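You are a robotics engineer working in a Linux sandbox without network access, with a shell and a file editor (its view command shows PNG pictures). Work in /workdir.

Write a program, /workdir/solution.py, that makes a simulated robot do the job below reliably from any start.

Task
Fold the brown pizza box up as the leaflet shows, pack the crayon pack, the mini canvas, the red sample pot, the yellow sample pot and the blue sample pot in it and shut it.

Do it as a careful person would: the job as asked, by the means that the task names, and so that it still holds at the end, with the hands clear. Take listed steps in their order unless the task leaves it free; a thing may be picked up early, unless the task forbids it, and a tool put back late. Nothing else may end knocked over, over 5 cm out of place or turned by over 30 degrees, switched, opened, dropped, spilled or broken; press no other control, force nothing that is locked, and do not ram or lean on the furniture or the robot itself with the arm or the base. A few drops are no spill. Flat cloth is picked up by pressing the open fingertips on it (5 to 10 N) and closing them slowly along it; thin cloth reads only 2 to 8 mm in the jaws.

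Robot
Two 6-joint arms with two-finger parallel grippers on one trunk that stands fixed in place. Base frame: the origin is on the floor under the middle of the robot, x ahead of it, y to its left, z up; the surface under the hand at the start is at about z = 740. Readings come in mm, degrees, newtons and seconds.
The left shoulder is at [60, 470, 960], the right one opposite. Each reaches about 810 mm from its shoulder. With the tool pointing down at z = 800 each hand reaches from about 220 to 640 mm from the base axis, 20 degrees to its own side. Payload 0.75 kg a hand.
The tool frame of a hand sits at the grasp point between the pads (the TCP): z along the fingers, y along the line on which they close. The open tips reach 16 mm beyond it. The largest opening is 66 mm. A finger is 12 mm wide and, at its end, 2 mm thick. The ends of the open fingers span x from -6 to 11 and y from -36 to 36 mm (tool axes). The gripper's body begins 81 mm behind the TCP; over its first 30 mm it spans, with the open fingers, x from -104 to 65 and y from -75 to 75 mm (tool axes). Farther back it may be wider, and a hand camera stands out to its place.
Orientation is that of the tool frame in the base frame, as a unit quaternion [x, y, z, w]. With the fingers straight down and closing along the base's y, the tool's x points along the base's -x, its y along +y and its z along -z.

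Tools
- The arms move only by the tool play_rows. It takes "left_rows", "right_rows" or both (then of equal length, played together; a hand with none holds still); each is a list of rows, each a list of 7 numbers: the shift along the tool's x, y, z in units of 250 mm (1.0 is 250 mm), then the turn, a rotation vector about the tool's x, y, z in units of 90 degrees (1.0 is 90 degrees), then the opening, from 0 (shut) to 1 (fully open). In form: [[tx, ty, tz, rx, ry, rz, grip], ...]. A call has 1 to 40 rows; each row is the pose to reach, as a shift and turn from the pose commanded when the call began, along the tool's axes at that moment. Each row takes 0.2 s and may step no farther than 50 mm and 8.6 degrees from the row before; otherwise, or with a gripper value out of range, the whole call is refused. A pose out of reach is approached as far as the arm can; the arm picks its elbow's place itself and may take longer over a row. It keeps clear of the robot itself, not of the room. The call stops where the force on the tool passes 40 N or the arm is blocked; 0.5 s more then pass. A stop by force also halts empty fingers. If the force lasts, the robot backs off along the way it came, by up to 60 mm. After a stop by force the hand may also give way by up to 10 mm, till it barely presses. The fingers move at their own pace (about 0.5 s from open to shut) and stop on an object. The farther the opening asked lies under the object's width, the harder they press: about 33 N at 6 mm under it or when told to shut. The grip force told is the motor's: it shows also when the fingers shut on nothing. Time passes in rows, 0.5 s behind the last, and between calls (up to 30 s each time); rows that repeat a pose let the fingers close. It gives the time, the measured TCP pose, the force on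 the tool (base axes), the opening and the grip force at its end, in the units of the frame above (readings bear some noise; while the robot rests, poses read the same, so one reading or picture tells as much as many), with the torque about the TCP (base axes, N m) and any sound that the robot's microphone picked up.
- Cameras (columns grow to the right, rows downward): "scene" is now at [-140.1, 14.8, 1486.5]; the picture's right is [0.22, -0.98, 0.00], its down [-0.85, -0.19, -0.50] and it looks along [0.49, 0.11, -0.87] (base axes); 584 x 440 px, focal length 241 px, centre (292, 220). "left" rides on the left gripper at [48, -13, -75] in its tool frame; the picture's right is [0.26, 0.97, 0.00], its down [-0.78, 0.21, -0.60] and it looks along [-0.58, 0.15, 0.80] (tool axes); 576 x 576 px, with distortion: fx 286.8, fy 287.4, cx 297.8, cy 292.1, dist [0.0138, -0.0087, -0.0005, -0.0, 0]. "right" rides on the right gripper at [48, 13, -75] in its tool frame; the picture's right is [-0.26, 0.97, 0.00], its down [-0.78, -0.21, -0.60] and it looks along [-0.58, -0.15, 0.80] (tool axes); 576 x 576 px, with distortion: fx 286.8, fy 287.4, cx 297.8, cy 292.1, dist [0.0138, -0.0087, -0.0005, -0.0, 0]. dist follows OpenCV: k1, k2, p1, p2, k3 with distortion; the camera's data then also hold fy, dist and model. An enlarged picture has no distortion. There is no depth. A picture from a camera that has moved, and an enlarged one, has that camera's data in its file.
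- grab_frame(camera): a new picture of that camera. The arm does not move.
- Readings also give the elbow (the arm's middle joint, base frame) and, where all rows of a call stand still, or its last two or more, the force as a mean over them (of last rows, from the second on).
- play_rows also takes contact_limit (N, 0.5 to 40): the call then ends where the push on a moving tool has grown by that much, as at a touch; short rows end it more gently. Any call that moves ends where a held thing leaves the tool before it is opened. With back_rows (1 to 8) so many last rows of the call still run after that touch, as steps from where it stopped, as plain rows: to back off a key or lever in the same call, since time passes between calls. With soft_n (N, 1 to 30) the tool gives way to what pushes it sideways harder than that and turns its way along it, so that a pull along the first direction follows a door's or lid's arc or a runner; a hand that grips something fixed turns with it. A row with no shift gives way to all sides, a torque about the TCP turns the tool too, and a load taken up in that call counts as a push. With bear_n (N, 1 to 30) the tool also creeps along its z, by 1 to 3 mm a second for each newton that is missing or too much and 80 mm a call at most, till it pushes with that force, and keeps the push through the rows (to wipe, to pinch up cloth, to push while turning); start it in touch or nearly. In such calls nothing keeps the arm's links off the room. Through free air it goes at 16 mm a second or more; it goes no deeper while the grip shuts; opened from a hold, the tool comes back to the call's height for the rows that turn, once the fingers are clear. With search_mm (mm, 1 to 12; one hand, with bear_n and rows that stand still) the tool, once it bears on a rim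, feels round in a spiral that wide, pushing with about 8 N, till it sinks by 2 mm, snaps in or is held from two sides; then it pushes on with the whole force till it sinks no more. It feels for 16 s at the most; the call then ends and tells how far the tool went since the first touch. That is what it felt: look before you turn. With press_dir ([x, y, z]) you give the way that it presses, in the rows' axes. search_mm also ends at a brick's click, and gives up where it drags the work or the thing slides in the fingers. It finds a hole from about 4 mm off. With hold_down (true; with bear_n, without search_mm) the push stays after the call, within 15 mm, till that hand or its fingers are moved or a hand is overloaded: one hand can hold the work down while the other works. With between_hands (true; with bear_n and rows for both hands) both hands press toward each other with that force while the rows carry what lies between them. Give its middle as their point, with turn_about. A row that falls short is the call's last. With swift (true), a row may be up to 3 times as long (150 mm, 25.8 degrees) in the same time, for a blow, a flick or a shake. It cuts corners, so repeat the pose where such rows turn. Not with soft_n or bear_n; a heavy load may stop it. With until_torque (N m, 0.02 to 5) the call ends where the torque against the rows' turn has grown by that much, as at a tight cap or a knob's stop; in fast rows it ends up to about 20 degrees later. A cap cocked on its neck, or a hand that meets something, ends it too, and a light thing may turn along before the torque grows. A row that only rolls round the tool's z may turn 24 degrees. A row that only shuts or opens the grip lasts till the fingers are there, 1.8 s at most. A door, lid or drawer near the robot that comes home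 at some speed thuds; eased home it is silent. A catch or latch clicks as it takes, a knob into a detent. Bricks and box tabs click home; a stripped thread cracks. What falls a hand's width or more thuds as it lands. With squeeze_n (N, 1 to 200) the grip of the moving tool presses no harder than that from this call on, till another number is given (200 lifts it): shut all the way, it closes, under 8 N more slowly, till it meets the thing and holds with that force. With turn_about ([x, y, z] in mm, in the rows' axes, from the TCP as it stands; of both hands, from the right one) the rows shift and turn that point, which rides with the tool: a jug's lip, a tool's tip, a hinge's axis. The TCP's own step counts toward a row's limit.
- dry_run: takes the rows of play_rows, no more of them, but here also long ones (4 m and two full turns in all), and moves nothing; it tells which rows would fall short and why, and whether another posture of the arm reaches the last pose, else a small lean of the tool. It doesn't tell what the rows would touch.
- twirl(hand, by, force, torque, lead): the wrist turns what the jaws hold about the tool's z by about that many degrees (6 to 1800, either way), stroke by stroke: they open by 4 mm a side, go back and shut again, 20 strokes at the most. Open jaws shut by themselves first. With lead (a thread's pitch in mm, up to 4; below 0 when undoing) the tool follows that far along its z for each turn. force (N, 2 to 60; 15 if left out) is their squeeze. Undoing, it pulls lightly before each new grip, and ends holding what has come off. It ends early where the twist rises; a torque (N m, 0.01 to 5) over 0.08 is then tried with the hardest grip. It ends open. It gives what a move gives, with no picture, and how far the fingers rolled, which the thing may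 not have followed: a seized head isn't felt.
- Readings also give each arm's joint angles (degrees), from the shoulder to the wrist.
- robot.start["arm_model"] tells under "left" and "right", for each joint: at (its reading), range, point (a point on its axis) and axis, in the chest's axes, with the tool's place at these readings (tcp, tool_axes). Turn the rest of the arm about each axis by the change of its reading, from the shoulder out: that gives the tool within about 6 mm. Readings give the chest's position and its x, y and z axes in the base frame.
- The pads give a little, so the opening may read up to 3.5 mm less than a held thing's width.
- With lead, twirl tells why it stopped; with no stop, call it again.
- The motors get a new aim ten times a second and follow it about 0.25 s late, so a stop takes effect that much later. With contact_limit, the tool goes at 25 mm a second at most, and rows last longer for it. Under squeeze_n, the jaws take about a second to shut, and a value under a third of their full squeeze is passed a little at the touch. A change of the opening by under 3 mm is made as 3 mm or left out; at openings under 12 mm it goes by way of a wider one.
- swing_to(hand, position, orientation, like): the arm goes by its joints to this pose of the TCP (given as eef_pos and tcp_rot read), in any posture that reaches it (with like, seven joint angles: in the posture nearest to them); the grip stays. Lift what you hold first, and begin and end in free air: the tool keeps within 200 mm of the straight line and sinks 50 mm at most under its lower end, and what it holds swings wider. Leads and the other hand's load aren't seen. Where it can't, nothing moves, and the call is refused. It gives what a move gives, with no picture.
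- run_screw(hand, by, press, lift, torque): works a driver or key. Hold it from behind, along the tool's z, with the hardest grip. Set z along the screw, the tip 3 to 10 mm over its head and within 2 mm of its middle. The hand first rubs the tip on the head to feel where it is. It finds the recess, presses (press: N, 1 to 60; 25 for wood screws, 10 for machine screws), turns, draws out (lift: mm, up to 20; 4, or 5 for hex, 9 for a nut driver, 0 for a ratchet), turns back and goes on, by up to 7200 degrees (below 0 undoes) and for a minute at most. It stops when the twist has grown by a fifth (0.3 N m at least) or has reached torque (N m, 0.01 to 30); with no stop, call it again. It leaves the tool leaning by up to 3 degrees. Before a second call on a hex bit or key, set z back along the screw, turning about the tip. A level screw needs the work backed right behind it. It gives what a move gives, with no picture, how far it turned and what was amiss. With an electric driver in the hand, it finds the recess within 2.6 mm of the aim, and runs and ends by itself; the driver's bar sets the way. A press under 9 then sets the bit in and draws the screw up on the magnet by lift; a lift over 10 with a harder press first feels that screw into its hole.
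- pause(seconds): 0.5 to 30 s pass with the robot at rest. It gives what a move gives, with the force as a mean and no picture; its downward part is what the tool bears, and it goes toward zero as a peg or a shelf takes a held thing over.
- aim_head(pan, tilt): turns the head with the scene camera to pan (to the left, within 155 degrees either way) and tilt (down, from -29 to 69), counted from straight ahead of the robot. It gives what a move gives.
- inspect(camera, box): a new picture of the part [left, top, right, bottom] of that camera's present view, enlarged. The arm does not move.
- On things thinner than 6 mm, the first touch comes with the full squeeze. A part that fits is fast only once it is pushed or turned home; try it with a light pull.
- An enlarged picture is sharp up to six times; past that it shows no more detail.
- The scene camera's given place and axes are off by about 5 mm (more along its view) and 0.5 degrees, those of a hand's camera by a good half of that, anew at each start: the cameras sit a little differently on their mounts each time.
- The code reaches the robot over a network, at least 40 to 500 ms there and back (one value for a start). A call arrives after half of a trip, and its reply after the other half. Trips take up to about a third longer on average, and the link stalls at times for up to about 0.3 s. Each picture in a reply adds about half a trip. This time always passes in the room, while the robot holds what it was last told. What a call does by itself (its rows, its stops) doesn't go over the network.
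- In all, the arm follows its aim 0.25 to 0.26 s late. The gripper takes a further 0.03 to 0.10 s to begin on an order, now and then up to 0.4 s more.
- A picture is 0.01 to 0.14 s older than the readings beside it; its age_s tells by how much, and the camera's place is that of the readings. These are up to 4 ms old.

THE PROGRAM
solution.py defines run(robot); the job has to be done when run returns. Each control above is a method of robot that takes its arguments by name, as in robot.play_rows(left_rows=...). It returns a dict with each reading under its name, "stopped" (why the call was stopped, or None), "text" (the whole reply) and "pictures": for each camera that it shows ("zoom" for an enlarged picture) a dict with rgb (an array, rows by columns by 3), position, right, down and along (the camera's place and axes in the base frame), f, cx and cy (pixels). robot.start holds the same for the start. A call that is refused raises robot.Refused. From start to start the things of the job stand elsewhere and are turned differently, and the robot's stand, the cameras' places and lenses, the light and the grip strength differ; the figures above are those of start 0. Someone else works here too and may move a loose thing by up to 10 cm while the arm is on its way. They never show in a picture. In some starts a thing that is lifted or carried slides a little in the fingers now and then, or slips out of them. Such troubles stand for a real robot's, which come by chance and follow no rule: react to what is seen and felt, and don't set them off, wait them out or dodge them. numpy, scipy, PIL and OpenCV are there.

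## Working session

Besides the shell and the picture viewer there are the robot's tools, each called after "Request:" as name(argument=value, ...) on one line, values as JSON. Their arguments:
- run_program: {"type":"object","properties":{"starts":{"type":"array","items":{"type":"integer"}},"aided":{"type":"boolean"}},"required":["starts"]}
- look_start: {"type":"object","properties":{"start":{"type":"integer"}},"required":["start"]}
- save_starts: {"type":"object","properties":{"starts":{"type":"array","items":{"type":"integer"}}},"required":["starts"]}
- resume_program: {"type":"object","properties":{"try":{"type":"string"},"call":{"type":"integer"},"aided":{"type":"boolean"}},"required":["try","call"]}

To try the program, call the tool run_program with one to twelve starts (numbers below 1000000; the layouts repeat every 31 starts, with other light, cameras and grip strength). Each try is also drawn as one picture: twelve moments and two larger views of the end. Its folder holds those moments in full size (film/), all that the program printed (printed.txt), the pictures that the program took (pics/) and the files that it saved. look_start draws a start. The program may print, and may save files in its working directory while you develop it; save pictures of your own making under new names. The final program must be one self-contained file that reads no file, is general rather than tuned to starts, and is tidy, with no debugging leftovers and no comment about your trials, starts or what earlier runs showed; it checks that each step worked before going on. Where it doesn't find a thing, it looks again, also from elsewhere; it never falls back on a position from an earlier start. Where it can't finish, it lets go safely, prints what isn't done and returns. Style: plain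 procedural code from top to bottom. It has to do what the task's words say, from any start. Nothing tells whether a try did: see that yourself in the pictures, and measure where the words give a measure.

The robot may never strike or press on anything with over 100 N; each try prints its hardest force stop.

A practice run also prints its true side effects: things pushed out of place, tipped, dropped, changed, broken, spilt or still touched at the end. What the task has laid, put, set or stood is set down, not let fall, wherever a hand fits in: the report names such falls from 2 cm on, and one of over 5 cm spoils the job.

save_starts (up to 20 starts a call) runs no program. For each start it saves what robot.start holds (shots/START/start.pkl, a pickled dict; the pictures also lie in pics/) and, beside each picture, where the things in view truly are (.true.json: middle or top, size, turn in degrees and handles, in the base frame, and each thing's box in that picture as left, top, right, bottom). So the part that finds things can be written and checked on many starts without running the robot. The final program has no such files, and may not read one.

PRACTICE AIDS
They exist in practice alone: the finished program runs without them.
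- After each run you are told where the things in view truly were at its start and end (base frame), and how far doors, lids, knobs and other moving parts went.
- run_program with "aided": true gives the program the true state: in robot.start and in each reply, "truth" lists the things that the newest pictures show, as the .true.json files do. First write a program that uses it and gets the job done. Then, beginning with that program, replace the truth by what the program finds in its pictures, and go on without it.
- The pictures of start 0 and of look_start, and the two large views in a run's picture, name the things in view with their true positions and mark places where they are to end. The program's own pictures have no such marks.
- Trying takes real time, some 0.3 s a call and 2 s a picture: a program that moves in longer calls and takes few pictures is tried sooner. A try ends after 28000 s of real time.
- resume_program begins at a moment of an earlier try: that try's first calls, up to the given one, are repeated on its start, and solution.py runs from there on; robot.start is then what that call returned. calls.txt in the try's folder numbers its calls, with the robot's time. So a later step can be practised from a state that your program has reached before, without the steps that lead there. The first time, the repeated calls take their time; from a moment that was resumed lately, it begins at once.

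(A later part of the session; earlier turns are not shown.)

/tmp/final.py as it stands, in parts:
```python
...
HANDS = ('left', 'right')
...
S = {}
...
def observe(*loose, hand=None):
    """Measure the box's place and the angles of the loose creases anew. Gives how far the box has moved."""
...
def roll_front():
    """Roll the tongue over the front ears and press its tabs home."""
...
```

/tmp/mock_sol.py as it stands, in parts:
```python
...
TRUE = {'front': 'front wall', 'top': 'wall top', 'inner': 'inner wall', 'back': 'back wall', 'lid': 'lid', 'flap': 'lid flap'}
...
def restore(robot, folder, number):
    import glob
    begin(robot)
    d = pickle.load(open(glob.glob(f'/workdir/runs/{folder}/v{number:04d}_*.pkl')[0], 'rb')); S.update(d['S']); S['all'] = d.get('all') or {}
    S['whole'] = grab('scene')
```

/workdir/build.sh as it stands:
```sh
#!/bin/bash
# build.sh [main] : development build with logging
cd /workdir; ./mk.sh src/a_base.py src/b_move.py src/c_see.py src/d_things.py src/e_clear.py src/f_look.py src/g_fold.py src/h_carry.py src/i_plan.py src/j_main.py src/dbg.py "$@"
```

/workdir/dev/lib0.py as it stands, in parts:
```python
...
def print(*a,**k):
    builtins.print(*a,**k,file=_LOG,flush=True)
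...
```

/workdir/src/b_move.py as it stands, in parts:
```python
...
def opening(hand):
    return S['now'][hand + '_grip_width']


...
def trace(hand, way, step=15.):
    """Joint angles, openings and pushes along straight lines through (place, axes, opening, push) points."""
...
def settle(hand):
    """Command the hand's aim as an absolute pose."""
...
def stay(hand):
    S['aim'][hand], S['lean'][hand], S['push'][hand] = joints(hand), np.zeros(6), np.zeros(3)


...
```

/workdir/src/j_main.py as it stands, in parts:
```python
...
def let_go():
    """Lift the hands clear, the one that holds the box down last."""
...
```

Request:
resume_program(try="101_start217", call=325, aided=true)

```text
start 217: the program ran to its end; ended at 785 s after 1 calls; force stops 1, the hardest at 40 N; side effects: kit box roll is still touched; picture: runs/104_start217/film.png
truly, at the start (base frame, mm): brown pizza box middle [403.0, 205.0, 741.0], turned -4.0 degrees; crayon pack middle [420.0, -183.0, 748.0], turned -54.0 degrees; brown pizza box inside top [403.0, 206.0, 742.0], turned -4.0 degrees; mini canvas middle [263.0, -33.0, 748.0], turned -91.0 degrees; red sample pot middle [569.0, -54.0, 749.0], turned 1.0 degrees; yellow sample pot middle [350.0, -59.0, 749.0], turned -64.0 degrees; blue sample pot middle [321.0, -125.0, 749.0], turned -11.0 degrees; brown pizza box left front ear middle [278.0, 92.0, 741.0], turned to -0.0 degrees (shut 90.0, open 0.0); brown pizza box front wall middle [395.0, 85.0, 741.0], turned to -0.0 degrees (shut 90.0, open 0.0); brown pizza box wall top middle [393.0, 56.0, 741.0], turned to -0.0 degrees (shut 90.0, open 0.0); brown pizza box inner wall middle [391.0, 28.0, 741.0], turned to -0.0 degrees (shut 90.0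, open 0.0); brown pizza box left side middle [286.0, 213.0, 741.0], turned to 0.0 degrees (shut 90.0, open 0.0); brown pizza box right front ear middle [511.0, 76.0, 741.0], turned to -0.0 degrees (shut 90.0, open 0.0); brown pizza box right side middle [520.0, 197.0, 741.0], turned to 0.0 degrees (shut 90.0, open 0.0); brown pizza box left back ear middle [295.0, 333.0, 741.0], turned to 0.0 degrees (shut 90.0, open 0.0); brown pizza box back wall middle [411.0, 325.0, 741.0], turned to -0.0 degrees (shut 90.0, open 0.0)
truly, at the end (base frame, mm): brown pizza box middle [390.0, 100.0, 741.0], turned -9.0 degrees; crayon pack middle [537.0, -117.0, 748.0], turned 91.0 degrees; brown pizza box inside top [390.0, 101.0, 742.0], turned -9.0 degrees; mini canvas middle [283.0, -192.0, 748.0], turned -90.0 degrees; red sample pot middle [569.0, -54.0, 749.0], turned 1.0 degrees; blue sample pot middle [369.0, -190.0, 749.0], turned -26.0 degrees; brown pizza box front wall middle [373.0, -10.0, 761.0], turned to 51.5 degrees (shut 90.0, open 0.0); brown pizza box inner wall middle [373.0, -9.0, 805.0], turned to 52.8 degrees (shut 90.0, open 0.0); brown pizza box wall top middle [371.0, -26.0, 784.0], turned to 29.0 degrees (shut 90.0, open 0.0); brown pizza box right front ear middle [437.0, -2.0, 767.0], turned to 88.2 degrees (shut 90.0, open 0.0); brown pizza box left front ear middle [315.0, 18.0, 767.0], turned to 89.6 degrees (shut 90.0, open 0.0); brown pizza box back wall middle [408.0, 219.0, 741.0], turned to 0.2 degrees (shut 90.0, open 0.0); brown pizza box right back ear middle [467.0, 181.0, 767.0], turned to 89.9 degrees (shut 90.0, open 0.0); brown pizza box left back ear middle [341.0, 201.0, 767.0], turned to 89.4 degrees (shut 90.0, open 0.0); brown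 pizza box right side middle [480.0, 86.0, 767.0], turned to 88.8 degrees (shut 90.0, open 0.0); brown pizza box left side middle [300.0, 113.0, 767.0], turned to 90.2 degrees (shut 90.0, open 0.0)
truly, parts that move: brown pizza box left front ear turns from 90 (shut) to 0 (open) degrees: -0 at the start, -0 to 89.7 on the way, 89.6 at the end; brown pizza box front wall turns from 90 (shut) to 0 (open) degrees: -0 at the start, -0 to 55.9 on the way, 51.5 at the end; brown pizza box wall top turns from 90 (shut) to 0 (open) degrees: -0 at the start, -0 to 29 on the way, 29 at the end; brown pizza box inner wall turns from 90 (shut) to 0 (open) degrees: -0 at the start, -0 to 90.1 on the way, 52.8 at the end; brown pizza box left side turns from 90 (shut) to 0 (open) degrees: 0 at the start, 0 to 90.3 on the way, 90.2 at the end; brown pizza box right front ear turns from 90 (shut) to 0 (open) degrees: -0 at the start, -0 to 88.2 on the way, 88.2 at the end; brown pizza box right side turns from 90 (shut) to 0 (open) degrees: 0 at the start, 0 to 89.1 on the way, 88.8 at the end; brown pizza box left back ear turns from 90 (shut) to 0 (open) degrees: 0 at the start, 0 to 89.5 on the way, 89.4 at the end
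time_s: 784.4
left_eef_pos: [408.7, 158.7, 764.8]
left_tcp_rot: [0.022, 0.971, -0.238, -0.023]
left_ft_force: [-0.5, 0.0, 0.4]
left_moment: [0.01, -0.03, 0.03]
left_grip_width: 0.0
left_grasp_force: 0.0
left_joint angles: [31.3, 35.9, 0.0, 103.1, 44.2, 37.4, -6.3]
left_elbow: [251.0, 353.1, 1168.0]
right_eef_pos: [374.6, -1.1, 782.5]
right_tcp_rot: [0.032, 0.998, -0.028, -0.036]
right_ft_force: [-1.5, -2.5, 1.0]
right_moment: [-0.06, 0.1, -0.03]
right_grip_width: 52.8
right_grasp_force: 0.1
right_joint angles: [55.5, 60.8, 0.0, 43.4, 1.8, 80.8, 58.8]
right_elbow: [225.0, -230.1, 1054.9]
right joints allow a turn about the tool's z of: [110.0, -230.0]
chest position: [0.1, -0.0, 960.0]
chest axes: [[1.0, 0.0, 0.0], [0.0, 1.0, 0.0], [0.0, 0.0, 1.0]]
head pan, tilt: [-2.0, 43.3]
stops so far: 2, the hardest at 40 N
stopped in row 3 (left hand): the force on the tool passed its limit at 40 N
front wall 51.5; inner wall 52.8; wall top 29.0; right front ear 88.2; left front ear 89.6; back wall 0.2; right back ear 89.9; left back ear 89.4; right side 88.8; left side 90.2;
```

Request:
resume_program(try="101_start217", call=358, aided=true)

```text
start 217: the program ran to its end; ended at 857 s after 1 calls; force stops 2, the hardest at 40 N; side effects: kit box is still touched; kit box inner is still touched; picture: runs/105_start217/film.png
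truly, at the start (base frame, mm): brown pizza box middle [403.0, 205.0, 741.0], turned -4.0 degrees; crayon pack middle [420.0, -183.0, 748.0], turned -54.0 degrees; brown pizza box inside top [403.0, 206.0, 742.0], turned -4.0 degrees; mini canvas middle [263.0, -33.0, 748.0], turned -91.0 degrees; red sample pot middle [569.0, -54.0, 749.0], turned 1.0 degrees; yellow sample pot middle [350.0, -59.0, 749.0], turned -64.0 degrees; blue sample pot middle [321.0, -125.0, 749.0], turned -11.0 degrees; brown pizza box left front ear middle [278.0, 92.0, 741.0], turned to -0.0 degrees (shut 90.0, open 0.0); brown pizza box front wall middle [395.0, 85.0, 741.0], turned to -0.0 degrees (shut 90.0, open 0.0); brown pizza box wall top middle [393.0, 56.0, 741.0], turned to -0.0 degrees (shut 90.0, open 0.0); brown pizza box inner wall middle [391.0, 28.0, 741.0], turned to -0.0 degrees (shut 90.0, open 0.0); brown pizza box left side middle [286.0, 213.0, 741.0], turned to 0.0 degrees (shut 90.0, open 0.0); brown pizza box right front ear middle [511.0, 76.0, 741.0], turned to -0.0 degrees (shut 90.0, open 0.0); brown pizza box right side middle [520.0, 197.0, 741.0], turned to 0.0 degrees (shut 90.0, open 0.0); brown pizza box left back ear middle [295.0, 333.0, 741.0], turned to 0.0 degrees (shut 90.0, open 0.0); brown pizza box back wall middle [411.0, 325.0, 741.0], turned to -0.0 degrees (shut 90.0, open 0.0)
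truly, at the end (base frame, mm): brown pizza box middle [392.0, 99.0, 741.0], turned -8.0 degrees; crayon pack middle [537.0, -117.0, 748.0], turned 91.0 degrees; brown pizza box inside top [392.0, 100.0, 742.0], turned -8.0 degrees; mini canvas middle [283.0, -192.0, 748.0], turned -90.0 degrees; red sample pot middle [569.0, -54.0, 749.0], turned 1.0 degrees; blue sample pot middle [369.0, -190.0, 749.0], turned -26.0 degrees; brown pizza box inner wall middle [380.0, 15.0, 793.0], turned to 52.5 degrees (shut 90.0, open 0.0); brown pizza box wall top middle [376.0, -12.0, 791.0], turned to 59.7 degrees (shut 90.0, open 0.0); brown pizza box front wall middle [377.0, -4.0, 765.0], turned to 68.7 degrees (shut 90.0, open 0.0); brown pizza box back wall middle [410.0, 219.0, 741.0], turned to 0.1 degrees (shut 90.0, open 0.0); brown pizza box right back ear middle [468.0, 181.0, 767.0], turned to 89.9 degrees (shut 90.0, open 0.0); brown pizza box left back ear middle [343.0, 200.0, 767.0], turned to 89.4 degrees (shut 90.0, open 0.0); brown pizza box left front ear middle [303.0, 47.0, 767.0], turned to 160.4 degrees (shut 90.0, open 0.0); brown pizza box right front ear middle [463.0, 23.0, 767.0], turned to 161.2 degrees (shut 90.0, open 0.0); brown pizza box right side middle [482.0, 86.0, 767.0], turned to 90.1 degrees (shut 90.0, open 0.0); brown pizza box left side middle [302.0, 112.0, 767.0], turned to 90.1 degrees (shut 90.0, open 0.0)
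truly, parts that move: brown pizza box left front ear turns from 90 (shut) to 0 (open) degrees: -0 at the start, -0 to 165.2 on the way, 160.4 at the end; brown pizza box front wall turns from 90 (shut) to 0 (open) degrees: -0 at the start, -0 to 68.7 on the way, 68.7 at the end; brown pizza box wall top turns from 90 (shut) to 0 (open) degrees: -0 at the start, -0 to 63.5 on the way, 59.7 at the end; brown pizza box inner wall turns from 90 (shut) to 0 (open) degrees: -0 at the start, -0 to 90.1 on the way, 52.5 at the end; brown pizza box left side turns from 90 (shut) to 0 (open) degrees: 0 at the start, 0 to 91.5 on the way, 90.1 at the end; brown pizza box right front ear turns from 90 (shut) to 0 (open) degrees: -0 at the start, -0 to 165.4 on the way, 161.2 at the end; brown pizza box right side turns from 90 (shut) to 0 (open) degrees: 0 at the start, 0 to 91.5 on the way, 90.1 at the end; brown pizza box left back ear turns from 90 (shut) to 0 (open) degrees: 0 at the start, 0 to 89.5 on the way, 89.4 at the end
time_s: 856.1
left_eef_pos: [409.1, 160.4, 762.8]
left_tcp_rot: [0.029, 0.971, -0.236, -0.029]
left_ft_force: [-2.7, 1.1, 6.3]
left_moment: [-0.02, -0.06, 0.03]
left_grip_width: 0.0
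left_grasp_force: 0.0
left_joint angles: [31.0, 36.5, 0.0, 102.3, 43.3, 38.6, -6.3]
left_elbow: [254.0, 353.1, 1166.0]
right_eef_pos: [381.3, 28.0, 813.3]
right_tcp_rot: [0.035, 0.999, 0.037, 0.003]
right_ft_force: [-1.8, -3.3, 5.9]
right_moment: [0.05, 0.04, -0.04]
right_grip_width: 26.6
right_grasp_force: 0.0
right_joint angles: [56.5, 57.6, 0.0, 43.6, 2.0, 75.1, 60.1]
right_elbow: [217.0, -232.1, 1070.9]
right joints allow a turn about the tool's z of: [110.0, -230.0]
chest position: [-0.1, -0.0, 960.0]
chest axes: [[1.0, 0.0, 0.0002], [0.0, 1.0, 0.0001], [-0.0002, -0.0001, 1.0]]
head pan, tilt: [-2.0, 43.3]
stops so far: 3, the hardest at 40 N
stopped in row 2 (right hand): the force on the tool passed it
inner wall 51.0; wall top 61.1; front wall 68.7; back wall 0.1; right back ear 89.9; left back ear 89.4; left front ear 160.9; right front ear 161.7; right side 90.4; left side 90.4;
```

```bash
cd /workdir; cp old/final_100.py solution.py
```

```text
(no output)
```

```bash
cd /workdir; awk '$1>=280 && $1<=310' runs/101_start217/calls.txt | awk '{printf "%s:%s(%d) ", $1, substr($4,1,4), $2} END {print ""}'; cat > solution.py <<'EOF'
def run(robot):
    r = robot.start
    print(r['right_eef_pos'], r['right_grip_width'], r['right_ft_force'], r['left_eef_pos'], r['left_ft_force'], r['stopped'])
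EOF
```

```text
280:insp(694) 281:play(698) 282:insp(698) 283:play(702) 284:play(705) 285:play(707) 286:play(709) 287:play(711) 288:play(713) 289:play(715) 290:paus(718) 291:play(721) 292:insp(721) 293:grab(722) 294:insp(723) 295:insp(727) 296:play(730) 297:play(734) 298:play(736) 299:play(739) 300:play(741) 301:play(743) 302:play(745) 303:play(746) 304:play(748) 305:play(750) 306:play(752) 307:play(754) 308:swin(755) 309:swin(756) 310:play(758) 
```

Request:
resume_program(try="101_start217", call=295, aided=true)

```text
start 217: the program ran to its end; ended at 728 s after 0 calls; force stops 0; side effects: kit box is still touched; picture: runs/106_start217/film.png
truly, at the start (base frame, mm): brown pizza box middle [403.0, 205.0, 741.0], turned -4.0 degrees; crayon pack middle [420.0, -183.0, 748.0], turned -54.0 degrees; brown pizza box inside top [403.0, 206.0, 742.0], turned -4.0 degrees; mini canvas middle [263.0, -33.0, 748.0], turned -91.0 degrees; red sample pot middle [569.0, -54.0, 749.0], turned 1.0 degrees; yellow sample pot middle [350.0, -59.0, 749.0], turned -64.0 degrees; blue sample pot middle [321.0, -125.0, 749.0], turned -11.0 degrees; brown pizza box left front ear middle [278.0, 92.0, 741.0], turned to -0.0 degrees (shut 90.0, open 0.0); brown pizza box front wall middle [395.0, 85.0, 741.0], turned to -0.0 degrees (shut 90.0, open 0.0); brown pizza box wall top middle [393.0, 56.0, 741.0], turned to -0.0 degrees (shut 90.0, open 0.0); brown pizza box inner wall middle [391.0, 28.0, 741.0], turned to -0.0 degrees (shut 90.0, open 0.0); brown pizza box left side middle [286.0, 213.0, 741.0], turned to 0.0 degrees (shut 90.0, open 0.0); brown pizza box right front ear middle [511.0, 76.0, 741.0], turned to -0.0 degrees (shut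 90.0, open 0.0); brown pizza box right side middle [520.0, 197.0, 741.0], turned to 0.0 degrees (shut 90.0, open 0.0); brown pizza box left back ear middle [295.0, 333.0, 741.0], turned to 0.0 degrees (shut 90.0, open 0.0); brown pizza box back wall middle [411.0, 325.0, 741.0], turned to -0.0 degrees (shut 90.0, open 0.0)
truly, at the end (base frame, mm): brown pizza box middle [392.0, 101.0, 741.0], turned -7.0 degrees; crayon pack middle [537.0, -117.0, 748.0], turned 91.0 degrees; brown pizza box inside top [392.0, 102.0, 742.0], turned -7.0 degrees; mini canvas middle [283.0, -192.0, 748.0], turned -90.0 degrees; red sample pot middle [569.0, -54.0, 749.0], turned 1.0 degrees; yellow sample pot middle [513.0, -189.0, 749.0], turned -94.0 degrees; blue sample pot middle [369.0, -190.0, 749.0], turned -26.0 degrees; brown pizza box back wall middle [408.0, 220.0, 741.0], turned to 0.2 degrees (shut 90.0, open 0.0); brown pizza box right back ear middle [467.0, 184.0, 767.0], turned to 90.1 degrees (shut 90.0, open 0.0); brown pizza box left back ear middle [339.0, 201.0, 769.0], turned to 89.6 degrees (shut 90.0, open 0.0); brown pizza box inner wall middle [373.0, -49.0, 801.0], turned to 1.4 degrees (shut 90.0, open 0.0); brown pizza box wall top middle [375.0, -31.0, 780.0], turned to 1.3 degrees (shut 90.0, open 0.0); brown pizza box right side middle [483.0, 89.0, 767.0], turned to 88.6 degrees (shut 90.0, open 0.0); brown pizza box left side middle [299.0, 113.0, 767.0], turned to 84.8 degrees (shut 90.0, open 0.0); brown pizza box front wall middle [378.0, -11.0, 760.0], turned to 45.6 degrees (shut 90.0, open 0.0); brown pizza box right front ear middle [442.0, 1.0, 767.0], turned to 89.9 degrees (shut 90.0, open 0.0)
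truly, parts that move: brown pizza box left front ear turns from 90 (shut) to 0 (open) degrees: -0 at the start, -41.5 to 155.2 on the way, 89.9 at the end; brown pizza box front wall turns from 90 (shut) to 0 (open) degrees: -0 at the start, -0.1 to 86.9 on the way, 45.6 at the end; brown pizza box wall top turns from 90 (shut) to 0 (open) degrees: -0 at the start, -0.1 to 5.5 on the way, 1.3 at the end; brown pizza box inner wall turns from 90 (shut) to 0 (open) degrees: -0 at the start, -0 to 5.1 on the way, 1.4 at the end; brown pizza box left side turns from 90 (shut) to 0 (open) degrees: 0 at the start, 0 to 153.2 on the way, 84.8 at the end; brown pizza box right front ear turns from 90 (shut) to 0 (open) degrees: -0 at the start, -30.5 to 155.5 on the way, 89.9 at the end; brown pizza box right side turns from 90 (shut) to 0 (open) degrees: 0 at the start, 0 to 151 on the way, 88.6 at the end; brown pizza box left back ear turns from 90 (shut) to 0 (open) degrees: 0 at the start, -41.4 to 157.6 on the way, 89.6 at the end
[377.4, -34.6, 888.0] 65.5 [0.6, 0.5, 0.1] [409.1, 162.8, 762.3] [-1.8, 2.5, 23.5] None
```

Request:
resume_program(try="101_start217", call=306, aided=true)

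```text
start 217: the program ran to its end; ended at 753 s after 0 calls; force stops 0; side effects: kit box is still touched; kit box front is still touched; kit box inner is still touched; picture: runs/107_start217/film.png
truly, at the start (base frame, mm): brown pizza box middle [403.0, 205.0, 741.0], turned -4.0 degrees; crayon pack middle [420.0, -183.0, 748.0], turned -54.0 degrees; brown pizza box inside top [403.0, 206.0, 742.0], turned -4.0 degrees; mini canvas middle [263.0, -33.0, 748.0], turned -91.0 degrees; red sample pot middle [569.0, -54.0, 749.0], turned 1.0 degrees; yellow sample pot middle [350.0, -59.0, 749.0], turned -64.0 degrees; blue sample pot middle [321.0, -125.0, 749.0], turned -11.0 degrees; brown pizza box left front ear middle [278.0, 92.0, 741.0], turned to -0.0 degrees (shut 90.0, open 0.0); brown pizza box front wall middle [395.0, 85.0, 741.0], turned to -0.0 degrees (shut 90.0, open 0.0); brown pizza box wall top middle [393.0, 56.0, 741.0], turned to -0.0 degrees (shut 90.0, open 0.0); brown pizza box inner wall middle [391.0, 28.0, 741.0], turned to -0.0 degrees (shut 90.0, open 0.0); brown pizza box left side middle [286.0, 213.0, 741.0], turned to 0.0 degrees (shut 90.0, open 0.0); brown pizza box right front ear middle [511.0, 76.0, 741.0], turned to -0.0 degrees (shut 90.0, open 0.0); brown pizza box right side middle [520.0, 197.0, 741.0], turned to 0.0 degrees (shut 90.0, open 0.0); brown pizza box left back ear middle [295.0, 333.0, 741.0], turned to 0.0 degrees (shut 90.0, open 0.0); brown pizza box back wall middle [411.0, 325.0, 741.0], turned to -0.0 degrees (shut 90.0, open 0.0)
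truly, at the end (base frame, mm): brown pizza box middle [392.0, 100.0, 741.0], turned -7.0 degrees; crayon pack middle [537.0, -117.0, 748.0], turned 91.0 degrees; brown pizza box inside top [392.0, 102.0, 742.0], turned -7.0 degrees; mini canvas middle [283.0, -192.0, 748.0], turned -90.0 degrees; red sample pot middle [569.0, -54.0, 749.0], turned 1.0 degrees; blue sample pot middle [369.0, -190.0, 749.0], turned -26.0 degrees; brown pizza box wall top middle [380.0, 3.0, 793.0], turned to 90.1 degrees (shut 90.0, open 0.0); brown pizza box front wall middle [380.0, 3.0, 767.0], turned to 82.8 degrees (shut 90.0, open 0.0); brown pizza box inner wall middle [383.0, 30.0, 789.0], turned to 15.4 degrees (shut 90.0, open 0.0); brown pizza box back wall middle [408.0, 220.0, 741.0], turned to 0.2 degrees (shut 90.0, open 0.0); brown pizza box right front ear middle [441.0, 1.0, 767.0], turned to 89.3 degrees (shut 90.0, open 0.0); brown pizza box right back ear middle [467.0, 184.0, 767.0], turned to 90.1 degrees (shut 90.0, open 0.0); brown pizza box left back ear middle [341.0, 200.0, 767.0], turned to 89.6 degrees (shut 90.0, open 0.0); brown pizza box right side middle [482.0, 89.0, 767.0], turned to 90.1 degrees (shut 90.0, open 0.0); brown pizza box left side middle [302.0, 112.0, 767.0], turned to 90.0 degrees (shut 90.0, open 0.0); brown pizza box lid middle [423.0, 336.0, 741.0], turned to -0.2 degrees (shut 90.0, open 0.0)
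truly, parts that move: brown pizza box left front ear turns from 90 (shut) to 0 (open) degrees: -0 at the start, -0 to 92 on the way, 89.3 at the end; brown pizza box front wall turns from 90 (shut) to 0 (open) degrees: -0 at the start, -0 to 90.6 on the way, 82.8 at the end; brown pizza box wall top turns from 90 (shut) to 0 (open) degrees: -0 at the start, -0 to 90.1 on the way, 90.1 at the end; brown pizza box inner wall turns from 90 (shut) to 0 (open) degrees: -0 at the start, -0 to 15.4 on the way, 15.4 at the end; brown pizza box left side turns from 90 (shut) to 0 (open) degrees: 0 at the start, 0 to 90 on the way, 90 at the end; brown pizza box right front ear turns from 90 (shut) to 0 (open) degrees: -0 at the start, -0 to 90.4 on the way, 89.3 at the end; brown pizza box right side turns from 90 (shut) to 0 (open) degrees: 0 at the start, 0 to 90.1 on the way, 90.1 at the end; brown pizza box left back ear turns from 90 (shut) to 0 (open) degrees: 0 at the start, 0 to 89.6 on the way, 89.6 at the end
[383.6, 3.0, 797.9] 29.5 [2.3, 5.0, 7.0] [409.2, 162.6, 762.3] [0.5, -0.3, 22.2] None
```

Request:
resume_program(try="101_start217", call=310, aided=true)

```text
start 217: the program ran to its end; ended at 758 s after 0 calls; force stops 0; side effects: kit box is still touched; kit box inner is still touched; picture: runs/108_start217/film.png
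truly, at the start (base frame, mm): brown pizza box middle [403.0, 205.0, 741.0], turned -4.0 degrees; crayon pack middle [420.0, -183.0, 748.0], turned -54.0 degrees; brown pizza box inside top [403.0, 206.0, 742.0], turned -4.0 degrees; mini canvas middle [263.0, -33.0, 748.0], turned -91.0 degrees; red sample pot middle [569.0, -54.0, 749.0], turned 1.0 degrees; yellow sample pot middle [350.0, -59.0, 749.0], turned -64.0 degrees; blue sample pot middle [321.0, -125.0, 749.0], turned -11.0 degrees; brown pizza box left front ear middle [278.0, 92.0, 741.0], turned to -0.0 degrees (shut 90.0, open 0.0); brown pizza box front wall middle [395.0, 85.0, 741.0], turned to -0.0 degrees (shut 90.0, open 0.0); brown pizza box wall top middle [393.0, 56.0, 741.0], turned to -0.0 degrees (shut 90.0, open 0.0); brown pizza box inner wall middle [391.0, 28.0, 741.0], turned to -0.0 degrees (shut 90.0, open 0.0); brown pizza box left side middle [286.0, 213.0, 741.0], turned to 0.0 degrees (shut 90.0, open 0.0); brown pizza box right front ear middle [511.0, 76.0, 741.0], turned to -0.0 degrees (shut 90.0, open 0.0); brown pizza box right side middle [520.0, 197.0, 741.0], turned to 0.0 degrees (shut 90.0, open 0.0); brown pizza box left back ear middle [295.0, 333.0, 741.0], turned to 0.0 degrees (shut 90.0, open 0.0); brown pizza box back wall middle [411.0, 325.0, 741.0], turned to -0.0 degrees (shut 90.0, open 0.0)
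truly, at the end (base frame, mm): brown pizza box middle [392.0, 100.0, 741.0], turned -7.0 degrees; crayon pack middle [537.0, -117.0, 748.0], turned 91.0 degrees; brown pizza box inside top [392.0, 101.0, 742.0], turned -7.0 degrees; mini canvas middle [283.0, -192.0, 748.0], turned -90.0 degrees; red sample pot middle [569.0, -54.0, 749.0], turned 1.0 degrees; blue sample pot middle [369.0, -190.0, 749.0], turned -26.0 degrees; brown pizza box wall top middle [379.0, 4.0, 794.0], turned to 63.9 degrees (shut 90.0, open 0.0); brown pizza box front wall middle [380.0, 4.0, 767.0], turned to 84.7 degrees (shut 90.0, open 0.0); brown pizza box inner wall middle [383.0, 27.0, 782.0], turned to 62.2 degrees (shut 90.0, open 0.0); brown pizza box back wall middle [408.0, 220.0, 741.0], turned to 0.2 degrees (shut 90.0, open 0.0); brown pizza box right front ear middle [441.0, 0.0, 767.0], turned to 89.4 degrees (shut 90.0, open 0.0); brown pizza box left front ear middle [319.0, 16.0, 767.0], turned to 89.4 degrees (shut 90.0, open 0.0); brown pizza box right back ear middle [467.0, 183.0, 767.0], turned to 90.1 degrees (shut 90.0, open 0.0); brown pizza box left back ear middle [341.0, 200.0, 767.0], turned to 89.6 degrees (shut 90.0, open 0.0); brown pizza box right side middle [482.0, 88.0, 767.0], turned to 90.0 degrees (shut 90.0, open 0.0); brown pizza box left side middle [302.0, 112.0, 767.0], turned to 90.0 degrees (shut 90.0, open 0.0)
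truly, parts that move: brown pizza box left front ear turns from 90 (shut) to 0 (open) degrees: -0 at the start, -0 to 89.4 on the way, 89.4 at the end; brown pizza box front wall turns from 90 (shut) to 0 (open) degrees: -0 at the start, -0 to 85.3 on the way, 84.7 at the end; brown pizza box wall top turns from 90 (shut) to 0 (open) degrees: -0 at the start, -0 to 90.1 on the way, 63.9 at the end; brown pizza box inner wall turns from 90 (shut) to 0 (open) degrees: -0 at the start, -0 to 73.7 on the way, 62.2 at the end; brown pizza box left side turns from 90 (shut) to 0 (open) degrees: 0 at the start, 0 to 90 on the way, 90 at the end; brown pizza box right front ear turns from 90 (shut) to 0 (open) degrees: -0 at the start, -0 to 89.4 on the way, 89.4 at the end; brown pizza box right side turns from 90 (shut) to 0 (open) degrees: 0 at the start, 0 to 90.1 on the way, 90 at the end; brown pizza box left back ear turns from 90 (shut) to 0 (open) degrees: 0 at the start, 0 to 89.6 on the way, 89.6 at the end
[382.6, 1.1, 797.2] 22.1 [1.0, 0.8, 2.0] [409.1, 162.3, 762.4] [-1.7, 1.7, 21.2] None
```

Request:
resume_program(try="101_start217", call=313, aided=true)

```text
start 217: the program ran to its end; ended at 764 s after 0 calls; force stops 0; side effects: kit box is still touched; kit box front is still touched; picture: runs/109_start217/film.png
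truly, at the start (base frame, mm): brown pizza box middle [403.0, 205.0, 741.0], turned -4.0 degrees; crayon pack middle [420.0, -183.0, 748.0], turned -54.0 degrees; brown pizza box inside top [403.0, 206.0, 742.0], turned -4.0 degrees; mini canvas middle [263.0, -33.0, 748.0], turned -91.0 degrees; red sample pot middle [569.0, -54.0, 749.0], turned 1.0 degrees; yellow sample pot middle [350.0, -59.0, 749.0], turned -64.0 degrees; blue sample pot middle [321.0, -125.0, 749.0], turned -11.0 degrees; brown pizza box left front ear middle [278.0, 92.0, 741.0], turned to -0.0 degrees (shut 90.0, open 0.0); brown pizza box front wall middle [395.0, 85.0, 741.0], turned to -0.0 degrees (shut 90.0, open 0.0); brown pizza box wall top middle [393.0, 56.0, 741.0], turned to -0.0 degrees (shut 90.0, open 0.0); brown pizza box inner wall middle [391.0, 28.0, 741.0], turned to -0.0 degrees (shut 90.0, open 0.0); brown pizza box left side middle [286.0, 213.0, 741.0], turned to 0.0 degrees (shut 90.0, open 0.0); brown pizza box right front ear middle [511.0, 76.0, 741.0], turned to -0.0 degrees (shut 90.0, open 0.0); brown pizza box right side middle [520.0, 197.0, 741.0], turned to 0.0 degrees (shut 90.0, open 0.0); brown pizza box left back ear middle [295.0, 333.0, 741.0], turned to 0.0 degrees (shut 90.0, open 0.0); brown pizza box back wall middle [411.0, 325.0, 741.0], turned to -0.0 degrees (shut 90.0, open 0.0)
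truly, at the end (base frame, mm): brown pizza box middle [392.0, 100.0, 741.0], turned -7.0 degrees; crayon pack middle [537.0, -117.0, 748.0], turned 91.0 degrees; brown pizza box inside top [392.0, 101.0, 742.0], turned -7.0 degrees; mini canvas middle [283.0, -192.0, 748.0], turned -90.0 degrees; red sample pot middle [569.0, -54.0, 749.0], turned 1.0 degrees; blue sample pot middle [369.0, -190.0, 749.0], turned -26.0 degrees; brown pizza box inner wall middle [380.0, 8.0, 802.0], turned to 43.7 degrees (shut 90.0, open 0.0); brown pizza box front wall middle [378.0, -6.0, 764.0], turned to 62.8 degrees (shut 90.0, open 0.0); brown pizza box wall top middle [377.0, -16.0, 790.0], turned to 48.8 degrees (shut 90.0, open 0.0); brown pizza box right front ear middle [442.0, 1.0, 767.0], turned to 90.1 degrees (shut 90.0, open 0.0); brown pizza box left front ear middle [319.0, 17.0, 767.0], turned to 90.0 degrees (shut 90.0, open 0.0); brown pizza box back wall middle [408.0, 220.0, 741.0], turned to 0.2 degrees (shut 90.0, open 0.0); brown pizza box right back ear middle [467.0, 183.0, 767.0], turned to 90.1 degrees (shut 90.0, open 0.0); brown pizza box left back ear middle [341.0, 200.0, 766.0], turned to 89.6 degrees (shut 90.0, open 0.0); brown pizza box right side middle [483.0, 88.0, 767.0], turned to 89.0 degrees (shut 90.0, open 0.0); brown pizza box left side middle [302.0, 112.0, 767.0], turned to 90.3 degrees (shut 90.0, open 0.0)
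truly, parts that move: brown pizza box left front ear turns from 90 (shut) to 0 (open) degrees: -0 at the start, -0 to 90 on the way, 90 at the end; brown pizza box front wall turns from 90 (shut) to 0 (open) degrees: -0 at the start, -0 to 85.3 on the way, 62.8 at the end; brown pizza box wall top turns from 90 (shut) to 0 (open) degrees: -0 at the start, -0 to 90.1 on the way, 48.8 at the end; brown pizza box inner wall turns from 90 (shut) to 0 (open) degrees: -0 at the start, -0 to 73.7 on the way, 43.7 at the end; brown pizza box left side turns from 90 (shut) to 0 (open) degrees: 0 at the start, 0 to 90.3 on the way, 90.3 at the end; brown pizza box right front ear turns from 90 (shut) to 0 (open) degrees: -0 at the start, -0 to 91 on the way, 90.1 at the end; brown pizza box right side turns from 90 (shut) to 0 (open) degrees: 0 at the start, 0 to 90.1 on the way, 89 at the end; brown pizza box left back ear turns from 90 (shut) to 0 (open) degrees: 0 at the start, 0 to 89.6 on the way, 89.6 at the end
[383.3, 16.3, 780.9] 53.8 [-0.8, -0.9, -0.3] [409.2, 162.3, 762.3] [-1.8, 1.8, 22.6] None
```

```bash
cd /workdir; cp old/final_100.py solution.py
```

```text
(no output)
```

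```bash
cd /workdir; cat > exp.sh <<'EOF'
#!/bin/bash
# exp.sh dv dz [python statements] : the roll from a moment of another try, with the calibration of 102_start217
cd /workdir; cat > /tmp/exp_main.py <<EOT

_front_tip, _move = front_tip, move
def front_tip(finger, x, z, *a, **k): return _front_tip(finger, x + $1, z + $2, *a, **k)
def move(hand, *a, **k):
    try: _move(hand, *a, **k)
    finally:
        if hand == 'right': print('%.0f/%.0f/%.0f' % tuple(S['all']['box ' + TRUE[n]]['now'] for n in ('front', 'top', 'inner')), 'g%.0f' % opening(hand), end='; ')
def run(robot):
    restore(robot, '${CAL:-102_start217}', ${NUM:-296})
    S.update(pinned={}, now=robot.start, things={})
    for h in HANDS:
        stay(h); S['grip'][h] = opening(h); settle(h)
    let_go()
    S['box'].update(${BOX:-x=395., y=98., yaw=-7.})
    ${3:-pass}
    for k in range(${N:-1}):
        try:
            observe('front', 'inner', 'top') if k or ${AGAIN:-0} else observe('front')
            ok = roll_front()
            print('->', ok, [S['all']['box ' + TRUE[n]]['now'] for n in ('near front ear', 'far front ear')])
            if ok: break
        except Hitch as e:
            print('HITCH', str(e)[:90]); let_go()
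EOT
./build.sh /tmp/exp_main.py
EOF
chmod +x exp.sh; ./exp.sh -2 0
```

```text
(no output)
```

Request:
resume_program(try="101_start217", call=295, aided=true)

```text
start 217: the program ran to its end; ended at 820 s after 43 calls; force stops 0; side effects: kit box is still touched; picture: runs/110_start217/film.png
truly, at the start (base frame, mm): brown pizza box middle [403.0, 205.0, 741.0], turned -4.0 degrees; crayon pack middle [420.0, -183.0, 748.0], turned -54.0 degrees; brown pizza box inside top [403.0, 206.0, 742.0], turned -4.0 degrees; mini canvas middle [263.0, -33.0, 748.0], turned -91.0 degrees; red sample pot middle [569.0, -54.0, 749.0], turned 1.0 degrees; yellow sample pot middle [350.0, -59.0, 749.0], turned -64.0 degrees; blue sample pot middle [321.0, -125.0, 749.0], turned -11.0 degrees; brown pizza box left front ear middle [278.0, 92.0, 741.0], turned to -0.0 degrees (shut 90.0, open 0.0); brown pizza box front wall middle [395.0, 85.0, 741.0], turned to -0.0 degrees (shut 90.0, open 0.0); brown pizza box wall top middle [393.0, 56.0, 741.0], turned to -0.0 degrees (shut 90.0, open 0.0); brown pizza box inner wall middle [391.0, 28.0, 741.0], turned to -0.0 degrees (shut 90.0, open 0.0); brown pizza box left side middle [286.0, 213.0, 741.0], turned to 0.0 degrees (shut 90.0, open 0.0); brown pizza box right front ear middle [511.0, 76.0, 741.0], turned to -0.0 degrees (shut 90.0, open 0.0); brown pizza box right side middle [520.0, 197.0, 741.0], turned to 0.0 degrees (shut 90.0, open 0.0); brown pizza box left back ear middle [295.0, 333.0, 741.0], turned to 0.0 degrees (shut 90.0, open 0.0); brown pizza box back wall middle [411.0, 325.0, 741.0], turned to -0.0 degrees (shut 90.0, open 0.0)
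truly, at the end (base frame, mm): brown pizza box middle [394.0, 98.0, 741.0], turned -7.0 degrees; crayon pack middle [537.0, -117.0, 748.0], turned 91.0 degrees; brown pizza box inside top [394.0, 99.0, 742.0], turned -7.0 degrees; mini canvas middle [283.0, -192.0, 748.0], turned -90.0 degrees; red sample pot middle [569.0, -54.0, 749.0], turned 1.0 degrees; yellow sample pot middle [513.0, -189.0, 749.0], turned -94.0 degrees; blue sample pot middle [369.0, -190.0, 749.0], turned -26.0 degrees; brown pizza box back wall middle [410.0, 218.0, 741.0], turned to 0.2 degrees (shut 90.0, open 0.0); brown pizza box right back ear middle [469.0, 181.0, 767.0], turned to 90.0 degrees (shut 90.0, open 0.0); brown pizza box left back ear middle [343.0, 198.0, 767.0], turned to 89.5 degrees (shut 90.0, open 0.0); brown pizza box wall top middle [382.0, 6.0, 793.0], turned to 90.6 degrees (shut 90.0, open 0.0); brown pizza box right side middle [485.0, 86.0, 767.0], turned to 89.3 degrees (shut 90.0, open 0.0); brown pizza box front wall middle [382.0, 4.0, 767.0], turned to 89.5 degrees (shut 90.0, open 0.0); brown pizza box left side middle [304.0, 110.0, 767.0], turned to 90.1 degrees (shut 90.0, open 0.0); brown pizza box left front ear middle [321.0, 14.0, 767.0], turned to 89.6 degrees (shut 90.0, open 0.0); brown pizza box right front ear middle [444.0, -2.0, 767.0], turned to 89.6 degrees (shut 90.0, open 0.0)
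truly, parts that move: brown pizza box left front ear turns from 90 (shut) to 0 (open) degrees: -0 at the start, -0 to 91.8 on the way, 89.6 at the end; brown pizza box front wall turns from 90 (shut) to 0 (open) degrees: -0 at the start, -0 to 90.5 on the way, 89.5 at the end; brown pizza box wall top turns from 90 (shut) to 0 (open) degrees: -0 at the start, -0 to 102.5 on the way, 90.6 at the end; brown pizza box inner wall turns from 90 (shut) to 0 (open) degrees: -0 at the start, -0 to 105 on the way, 88.6 at the end; brown pizza box left side turns from 90 (shut) to 0 (open) degrees: 0 at the start, 0 to 90.1 on the way, 90.1 at the end; brown pizza box right front ear turns from 90 (shut) to 0 (open) degrees: -0 at the start, -0 to 90.4 on the way, 89.6 at the end; brown pizza box right side turns from 90 (shut) to 0 (open) degrees: 0 at the start, 0 to 90.3 on the way, 89.3 at the end; brown pizza box left back ear turns from 90 (shut) to 0 (open) degrees: 0 at the start, 0 to 89.6 on the way, 89.5 at the end
45/1/1 g66; 45/1/1 g66; 44/1/1 g40; 53/1/1 g40; 71/2/2 g40; 85/3/3 g40; 90/7/6 g40; 90/16/13 g40; 90/28/13 g40; 88/57/12 g38; 83/90/12 g36; 82/92/12 g30; 80/92/10 g23; 80/93/9 g23; 87/92/7 g33; 90/89/6 g50; 90/100/11 g54; 90/102/28 g48; 90/102/46 g36; 90/102/58 g29; 89/98/65 g20; 89/78/94 g12; 90/75/105 g6; 90/88/92 g5; 90/88/91 g25; 90/88/91 g25; 90/91/89 g0; 90/91/89 g0; -> True [89.6, 89.6]
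```

```bash
cd /workdir; ./exp.sh 1 0
```

```text
(no output)
```

Request:
resume_program(try="101_start217", call=295, aided=true)

```text
start 217: the program ran to its end; ended at 816 s after 44 calls; force stops 1, the hardest at 40 N; side effects: none; picture: runs/111_start217/film.png
truly, at the start (base frame, mm): brown pizza box middle [403.0, 205.0, 741.0], turned -4.0 degrees; crayon pack middle [420.0, -183.0, 748.0], turned -54.0 degrees; brown pizza box inside top [403.0, 206.0, 742.0], turned -4.0 degrees; mini canvas middle [263.0, -33.0, 748.0], turned -91.0 degrees; red sample pot middle [569.0, -54.0, 749.0], turned 1.0 degrees; yellow sample pot middle [350.0, -59.0, 749.0], turned -64.0 degrees; blue sample pot middle [321.0, -125.0, 749.0], turned -11.0 degrees; brown pizza box left front ear middle [278.0, 92.0, 741.0], turned to -0.0 degrees (shut 90.0, open 0.0); brown pizza box front wall middle [395.0, 85.0, 741.0], turned to -0.0 degrees (shut 90.0, open 0.0); brown pizza box wall top middle [393.0, 56.0, 741.0], turned to -0.0 degrees (shut 90.0, open 0.0); brown pizza box inner wall middle [391.0, 28.0, 741.0], turned to -0.0 degrees (shut 90.0, open 0.0); brown pizza box left side middle [286.0, 213.0, 741.0], turned to 0.0 degrees (shut 90.0, open 0.0); brown pizza box right front ear middle [511.0, 76.0, 741.0], turned to -0.0 degrees (shut 90.0, open 0.0); brown pizza box right side middle [520.0, 197.0, 741.0], turned to 0.0 degrees (shut 90.0, open 0.0); brown pizza box left back ear middle [295.0, 333.0, 741.0], turned to 0.0 degrees (shut 90.0, open 0.0); brown pizza box back wall middle [411.0, 325.0, 741.0], turned to -0.0 degrees (shut 90.0, open 0.0)
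truly, at the end (base frame, mm): brown pizza box middle [385.0, 88.0, 741.0], turned -9.0 degrees; crayon pack middle [537.0, -117.0, 748.0], turned 91.0 degrees; brown pizza box inside top [385.0, 89.0, 742.0], turned -9.0 degrees; mini canvas middle [283.0, -192.0, 748.0], turned -90.0 degrees; red sample pot middle [569.0, -54.0, 749.0], turned 1.0 degrees; yellow sample pot middle [513.0, -189.0, 749.0], turned -94.0 degrees; blue sample pot middle [369.0, -190.0, 749.0], turned -26.0 degrees; brown pizza box inner wall middle [368.0, -19.0, 801.0], turned to 71.4 degrees (shut 90.0, open 0.0); brown pizza box wall top middle [364.0, -39.0, 784.0], turned to 21.7 degrees (shut 90.0, open 0.0); brown pizza box right back ear middle [463.0, 168.0, 767.0], turned to 89.9 degrees (shut 90.0, open 0.0); brown pizza box left back ear middle [338.0, 189.0, 767.0], turned to 89.5 degrees (shut 90.0, open 0.0); brown pizza box front wall middle [367.0, -22.0, 761.0], turned to 50.8 degrees (shut 90.0, open 0.0); brown pizza box right front ear middle [432.0, -14.0, 767.0], turned to 89.3 degrees (shut 90.0, open 0.0); brown pizza box left front ear middle [309.0, 6.0, 767.0], turned to 89.3 degrees (shut 90.0, open 0.0); brown pizza box back wall middle [404.0, 207.0, 741.0], turned to 0.0 degrees (shut 90.0, open 0.0); brown pizza box right side middle [475.0, 73.0, 767.0], turned to 89.0 degrees (shut 90.0, open 0.0)
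truly, parts that move: brown pizza box left front ear turns from 90 (shut) to 0 (open) degrees: -0 at the start, -0 to 92 on the way, 89.3 at the end; brown pizza box front wall turns from 90 (shut) to 0 (open) degrees: -0 at the start, -0 to 90.5 on the way, 50.8 at the end; brown pizza box wall top turns from 90 (shut) to 0 (open) degrees: -0 at the start, -0 to 90.7 on the way, 21.7 at the end; brown pizza box inner wall turns from 90 (shut) to 0 (open) degrees: -0 at the start, -0 to 125.8 on the way, 71.4 at the end; brown pizza box left side turns from 90 (shut) to 0 (open) degrees: 0 at the start, 0 to 90.4 on the way, 90.4 at the end; brown pizza box right front ear turns from 90 (shut) to 0 (open) degrees: -0 at the start, -0 to 90.5 on the way, 89.3 at the end; brown pizza box right side turns from 90 (shut) to 0 (open) degrees: 0 at the start, 0 to 90.4 on the way, 89 at the end; brown pizza box left back ear turns from 90 (shut) to 0 (open) degrees: 0 at the start, 0 to 89.6 on the way, 89.5 at the end
45/1/1 g66; 45/1/1 g66; 44/1/1 g40; 54/1/1 g40; 72/2/2 g40; 86/3/3 g40; 90/8/8 g40; 90/17/14 g39; 90/32/13 g40; 86/63/12 g38; 83/91/11 g34; 82/90/14 g30; 83/64/58 g23; 84/64/53 g23; 81/64/50 g33; 80/61/49 g47; 78/59/58 g53; 79/46/74 g48; 83/13/112 g42; 85/5/122 g39; 84/6/121 g40; 85/6/121 g39; 85/6/121 g39; 86/5/124 g38; 86/8/124 g36; 86/8/124 g37; HITCH stopped in row 6 (right hand): the force on the tool passed its limit at 40 N (the reading
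51/22/71 g49;
```

```bash
cd /workdir; for d in runs/099_start* runs/102_start*; do echo -n "${d: -3} "; python3 - $d <<'EOF'
import re,sys
st=dict(front=45,top=1,inner=1); out=[]
for l in open(sys.argv[1]+'/trace.txt'):
    if 'roll_front' in l:
        for k,v in re.findall(r'(?<![a-z] )\b(front|top|inner)=(-?[\d.]+)',l): st[k]=float(v)
        if ' play ' in l: out.append('%.0f/%.0f/%.0f'%(st['front'],st['top'],st['inner']))
        elif ' swin ' in l: out.append('S')
print(' '.join(out[8:22]))
EOF
done
```

```text
105 87/86/10 85/92/12 85/92/10 85/92/7 90/92/7 90/89/7 90/100/12 90/100/28 90/100/47 90/100/57 90/93/72 90/73/103 90/73/107 90/85/95
118 88/83/11 85/92/14 85/92/14 87/87/11 90/90/11 90/86/11 90/99/14 90/102/28 90/102/45 90/102/55 90/87/81 S 90/73/105 S
125 87/84/13 87/90/13 84/93/13 84/93/13 89/97/8 89/91/8 89/101/12 89/101/28 89/101/47 89/101/57 89/80/92 89/74/101 89/74/107 89/83/98
126 86/86/13 84/92/13 84/92/10 84/92/10 90/92/7 90/89/7 90/100/11 90/102/28 90/102/47 90/102/58 90/96/69 90/75/100 90/75/107 90/84/97
127 85/85/10 85/92/13 85/83/30 85/83/30 85/73/26 85/82/26 90/74/26 88/85/30 88/95/37 88/99/49 88/99/56 88/87/81 88/74/101 88/74/101
129 88/86/8 86/92/15 86/92/15 86/92/13 88/92/13 90/85/10 90/99/14 90/102/28 90/102/44 90/102/56 90/95/70 90/75/100 90/75/107 90/86/95
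130 90/78/13 85/89/13 85/92/13 85/92/7 90/92/7 90/89/7 90/100/12 90/100/29 90/100/44 90/100/56 90/86/83 90/74/103 90/74/107 90/84/97
134 90/80/10 85/91/13 85/91/17 87/88/12 90/88/12 90/83/12 90/96/15 90/102/28 90/102/44 90/102/54 90/83/86 S 90/75/99 90/75/107
135 87/81/13 84/92/13 84/81/38 84/83/29 88/80/26 90/73/26 90/85/29 90/92/38 90/98/48 90/98/56 90/93/72 90/73/106 90/73/106 90/81/99
136 87/86/11 87/91/14 85/91/14 85/91/9 90/96/9 90/90/9 90/100/13 90/103/28 90/103/45 90/103/56 90/93/73 90/73/106 90/73/106 90/86/94
141 84/87/14 84/91/14 84/86/20 84/81/17 90/84/17 90/80/17 90/92/22 90/101/28 90/101/45 90/101/57 90/94/70 90/76/97 90/73/108 90/85/96
142 86/82/11 82/85/23 82/79/31 S 85/72/28 89/80/28 89/74/28 89/84/31 89/97/35 89/97/48 89/97/60 89/77/96 89/74/102 89/74/107
202 88/90/14 85/90/16 85/90/18 85/90/18 88/93/14 90/86/14 90/99/14 90/102/30 90/102/48 90/102/57 90/96/68 90/76/98 90/73/107 90/85/96
217 82/87/13 80/91/13 80/74/40 S 82/74/34 86/78/34 86/71/34 86/80/37 88/90/45 88/99/48 88/99/58 88/91/75 88/76/98 88/74/107
```

```bash
cd /workdir && cp old/final_100.py solution.py && wc -l solution.py && ls src old | head -80 && cat exp.sh
```

```text
2247 solution.py
old:
a_base.py
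b_move.py
c_see.py
d_cal.py
dev_085.py
e_things.py
final_100.py
src_086
src_087
src_088
src_089
src_099
src_102

src:
a_base.py
b_move.py
c_see.py
d_things.py
dbg.py
e_clear.py
f_look.py
g_fold.py
h_carry.py
i_plan.py
j_main.py
#!/bin/bash
# exp.sh dv dz [python statements] : the roll from a moment of another try, with the calibration of 102_start217
cd /workdir; cat > /tmp/exp_main.py <<EOT

_front_tip, _move = front_tip, move
def front_tip(finger, x, z, *a, **k): return _front_tip(finger, x + $1, z + $2, *a, **k)
def move(hand, *a, **k):
    try: _move(hand, *a, **k)
    finally:
        if hand == 'right': print('%.0f/%.0f/%.0f' % tuple(S['all']['box ' + TRUE[n]]['now'] for n in ('front', 'top', 'inner')), 'g%.0f' % opening(hand), end='; ')
def run(robot):
    restore(robot, '${CAL:-102_start217}', ${NUM:-296})
    S.update(pinned={}, now=robot.start, things={})
    for h in HANDS:
        stay(h); S['grip'][h] = opening(h); settle(h)
    let_go()
    S['box'].update(${BOX:-x=395., y=98., yaw=-7.})
    ${3:-pass}
    for k in range(${N:-1}):
        try:
            observe('front', 'inner', 'top') if k or ${AGAIN:-0} else observe('front')
            ok = roll_front()
            print('->', ok, [S['all']['box ' + TRUE[n]]['now'] for n in ('near front ear', 'far front ear')])
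            if ok: break
        except Hitch as e:
            print('HITCH', str(e)[:90]); let_go()
EOT
./build.sh /tmp/exp_main.py
```

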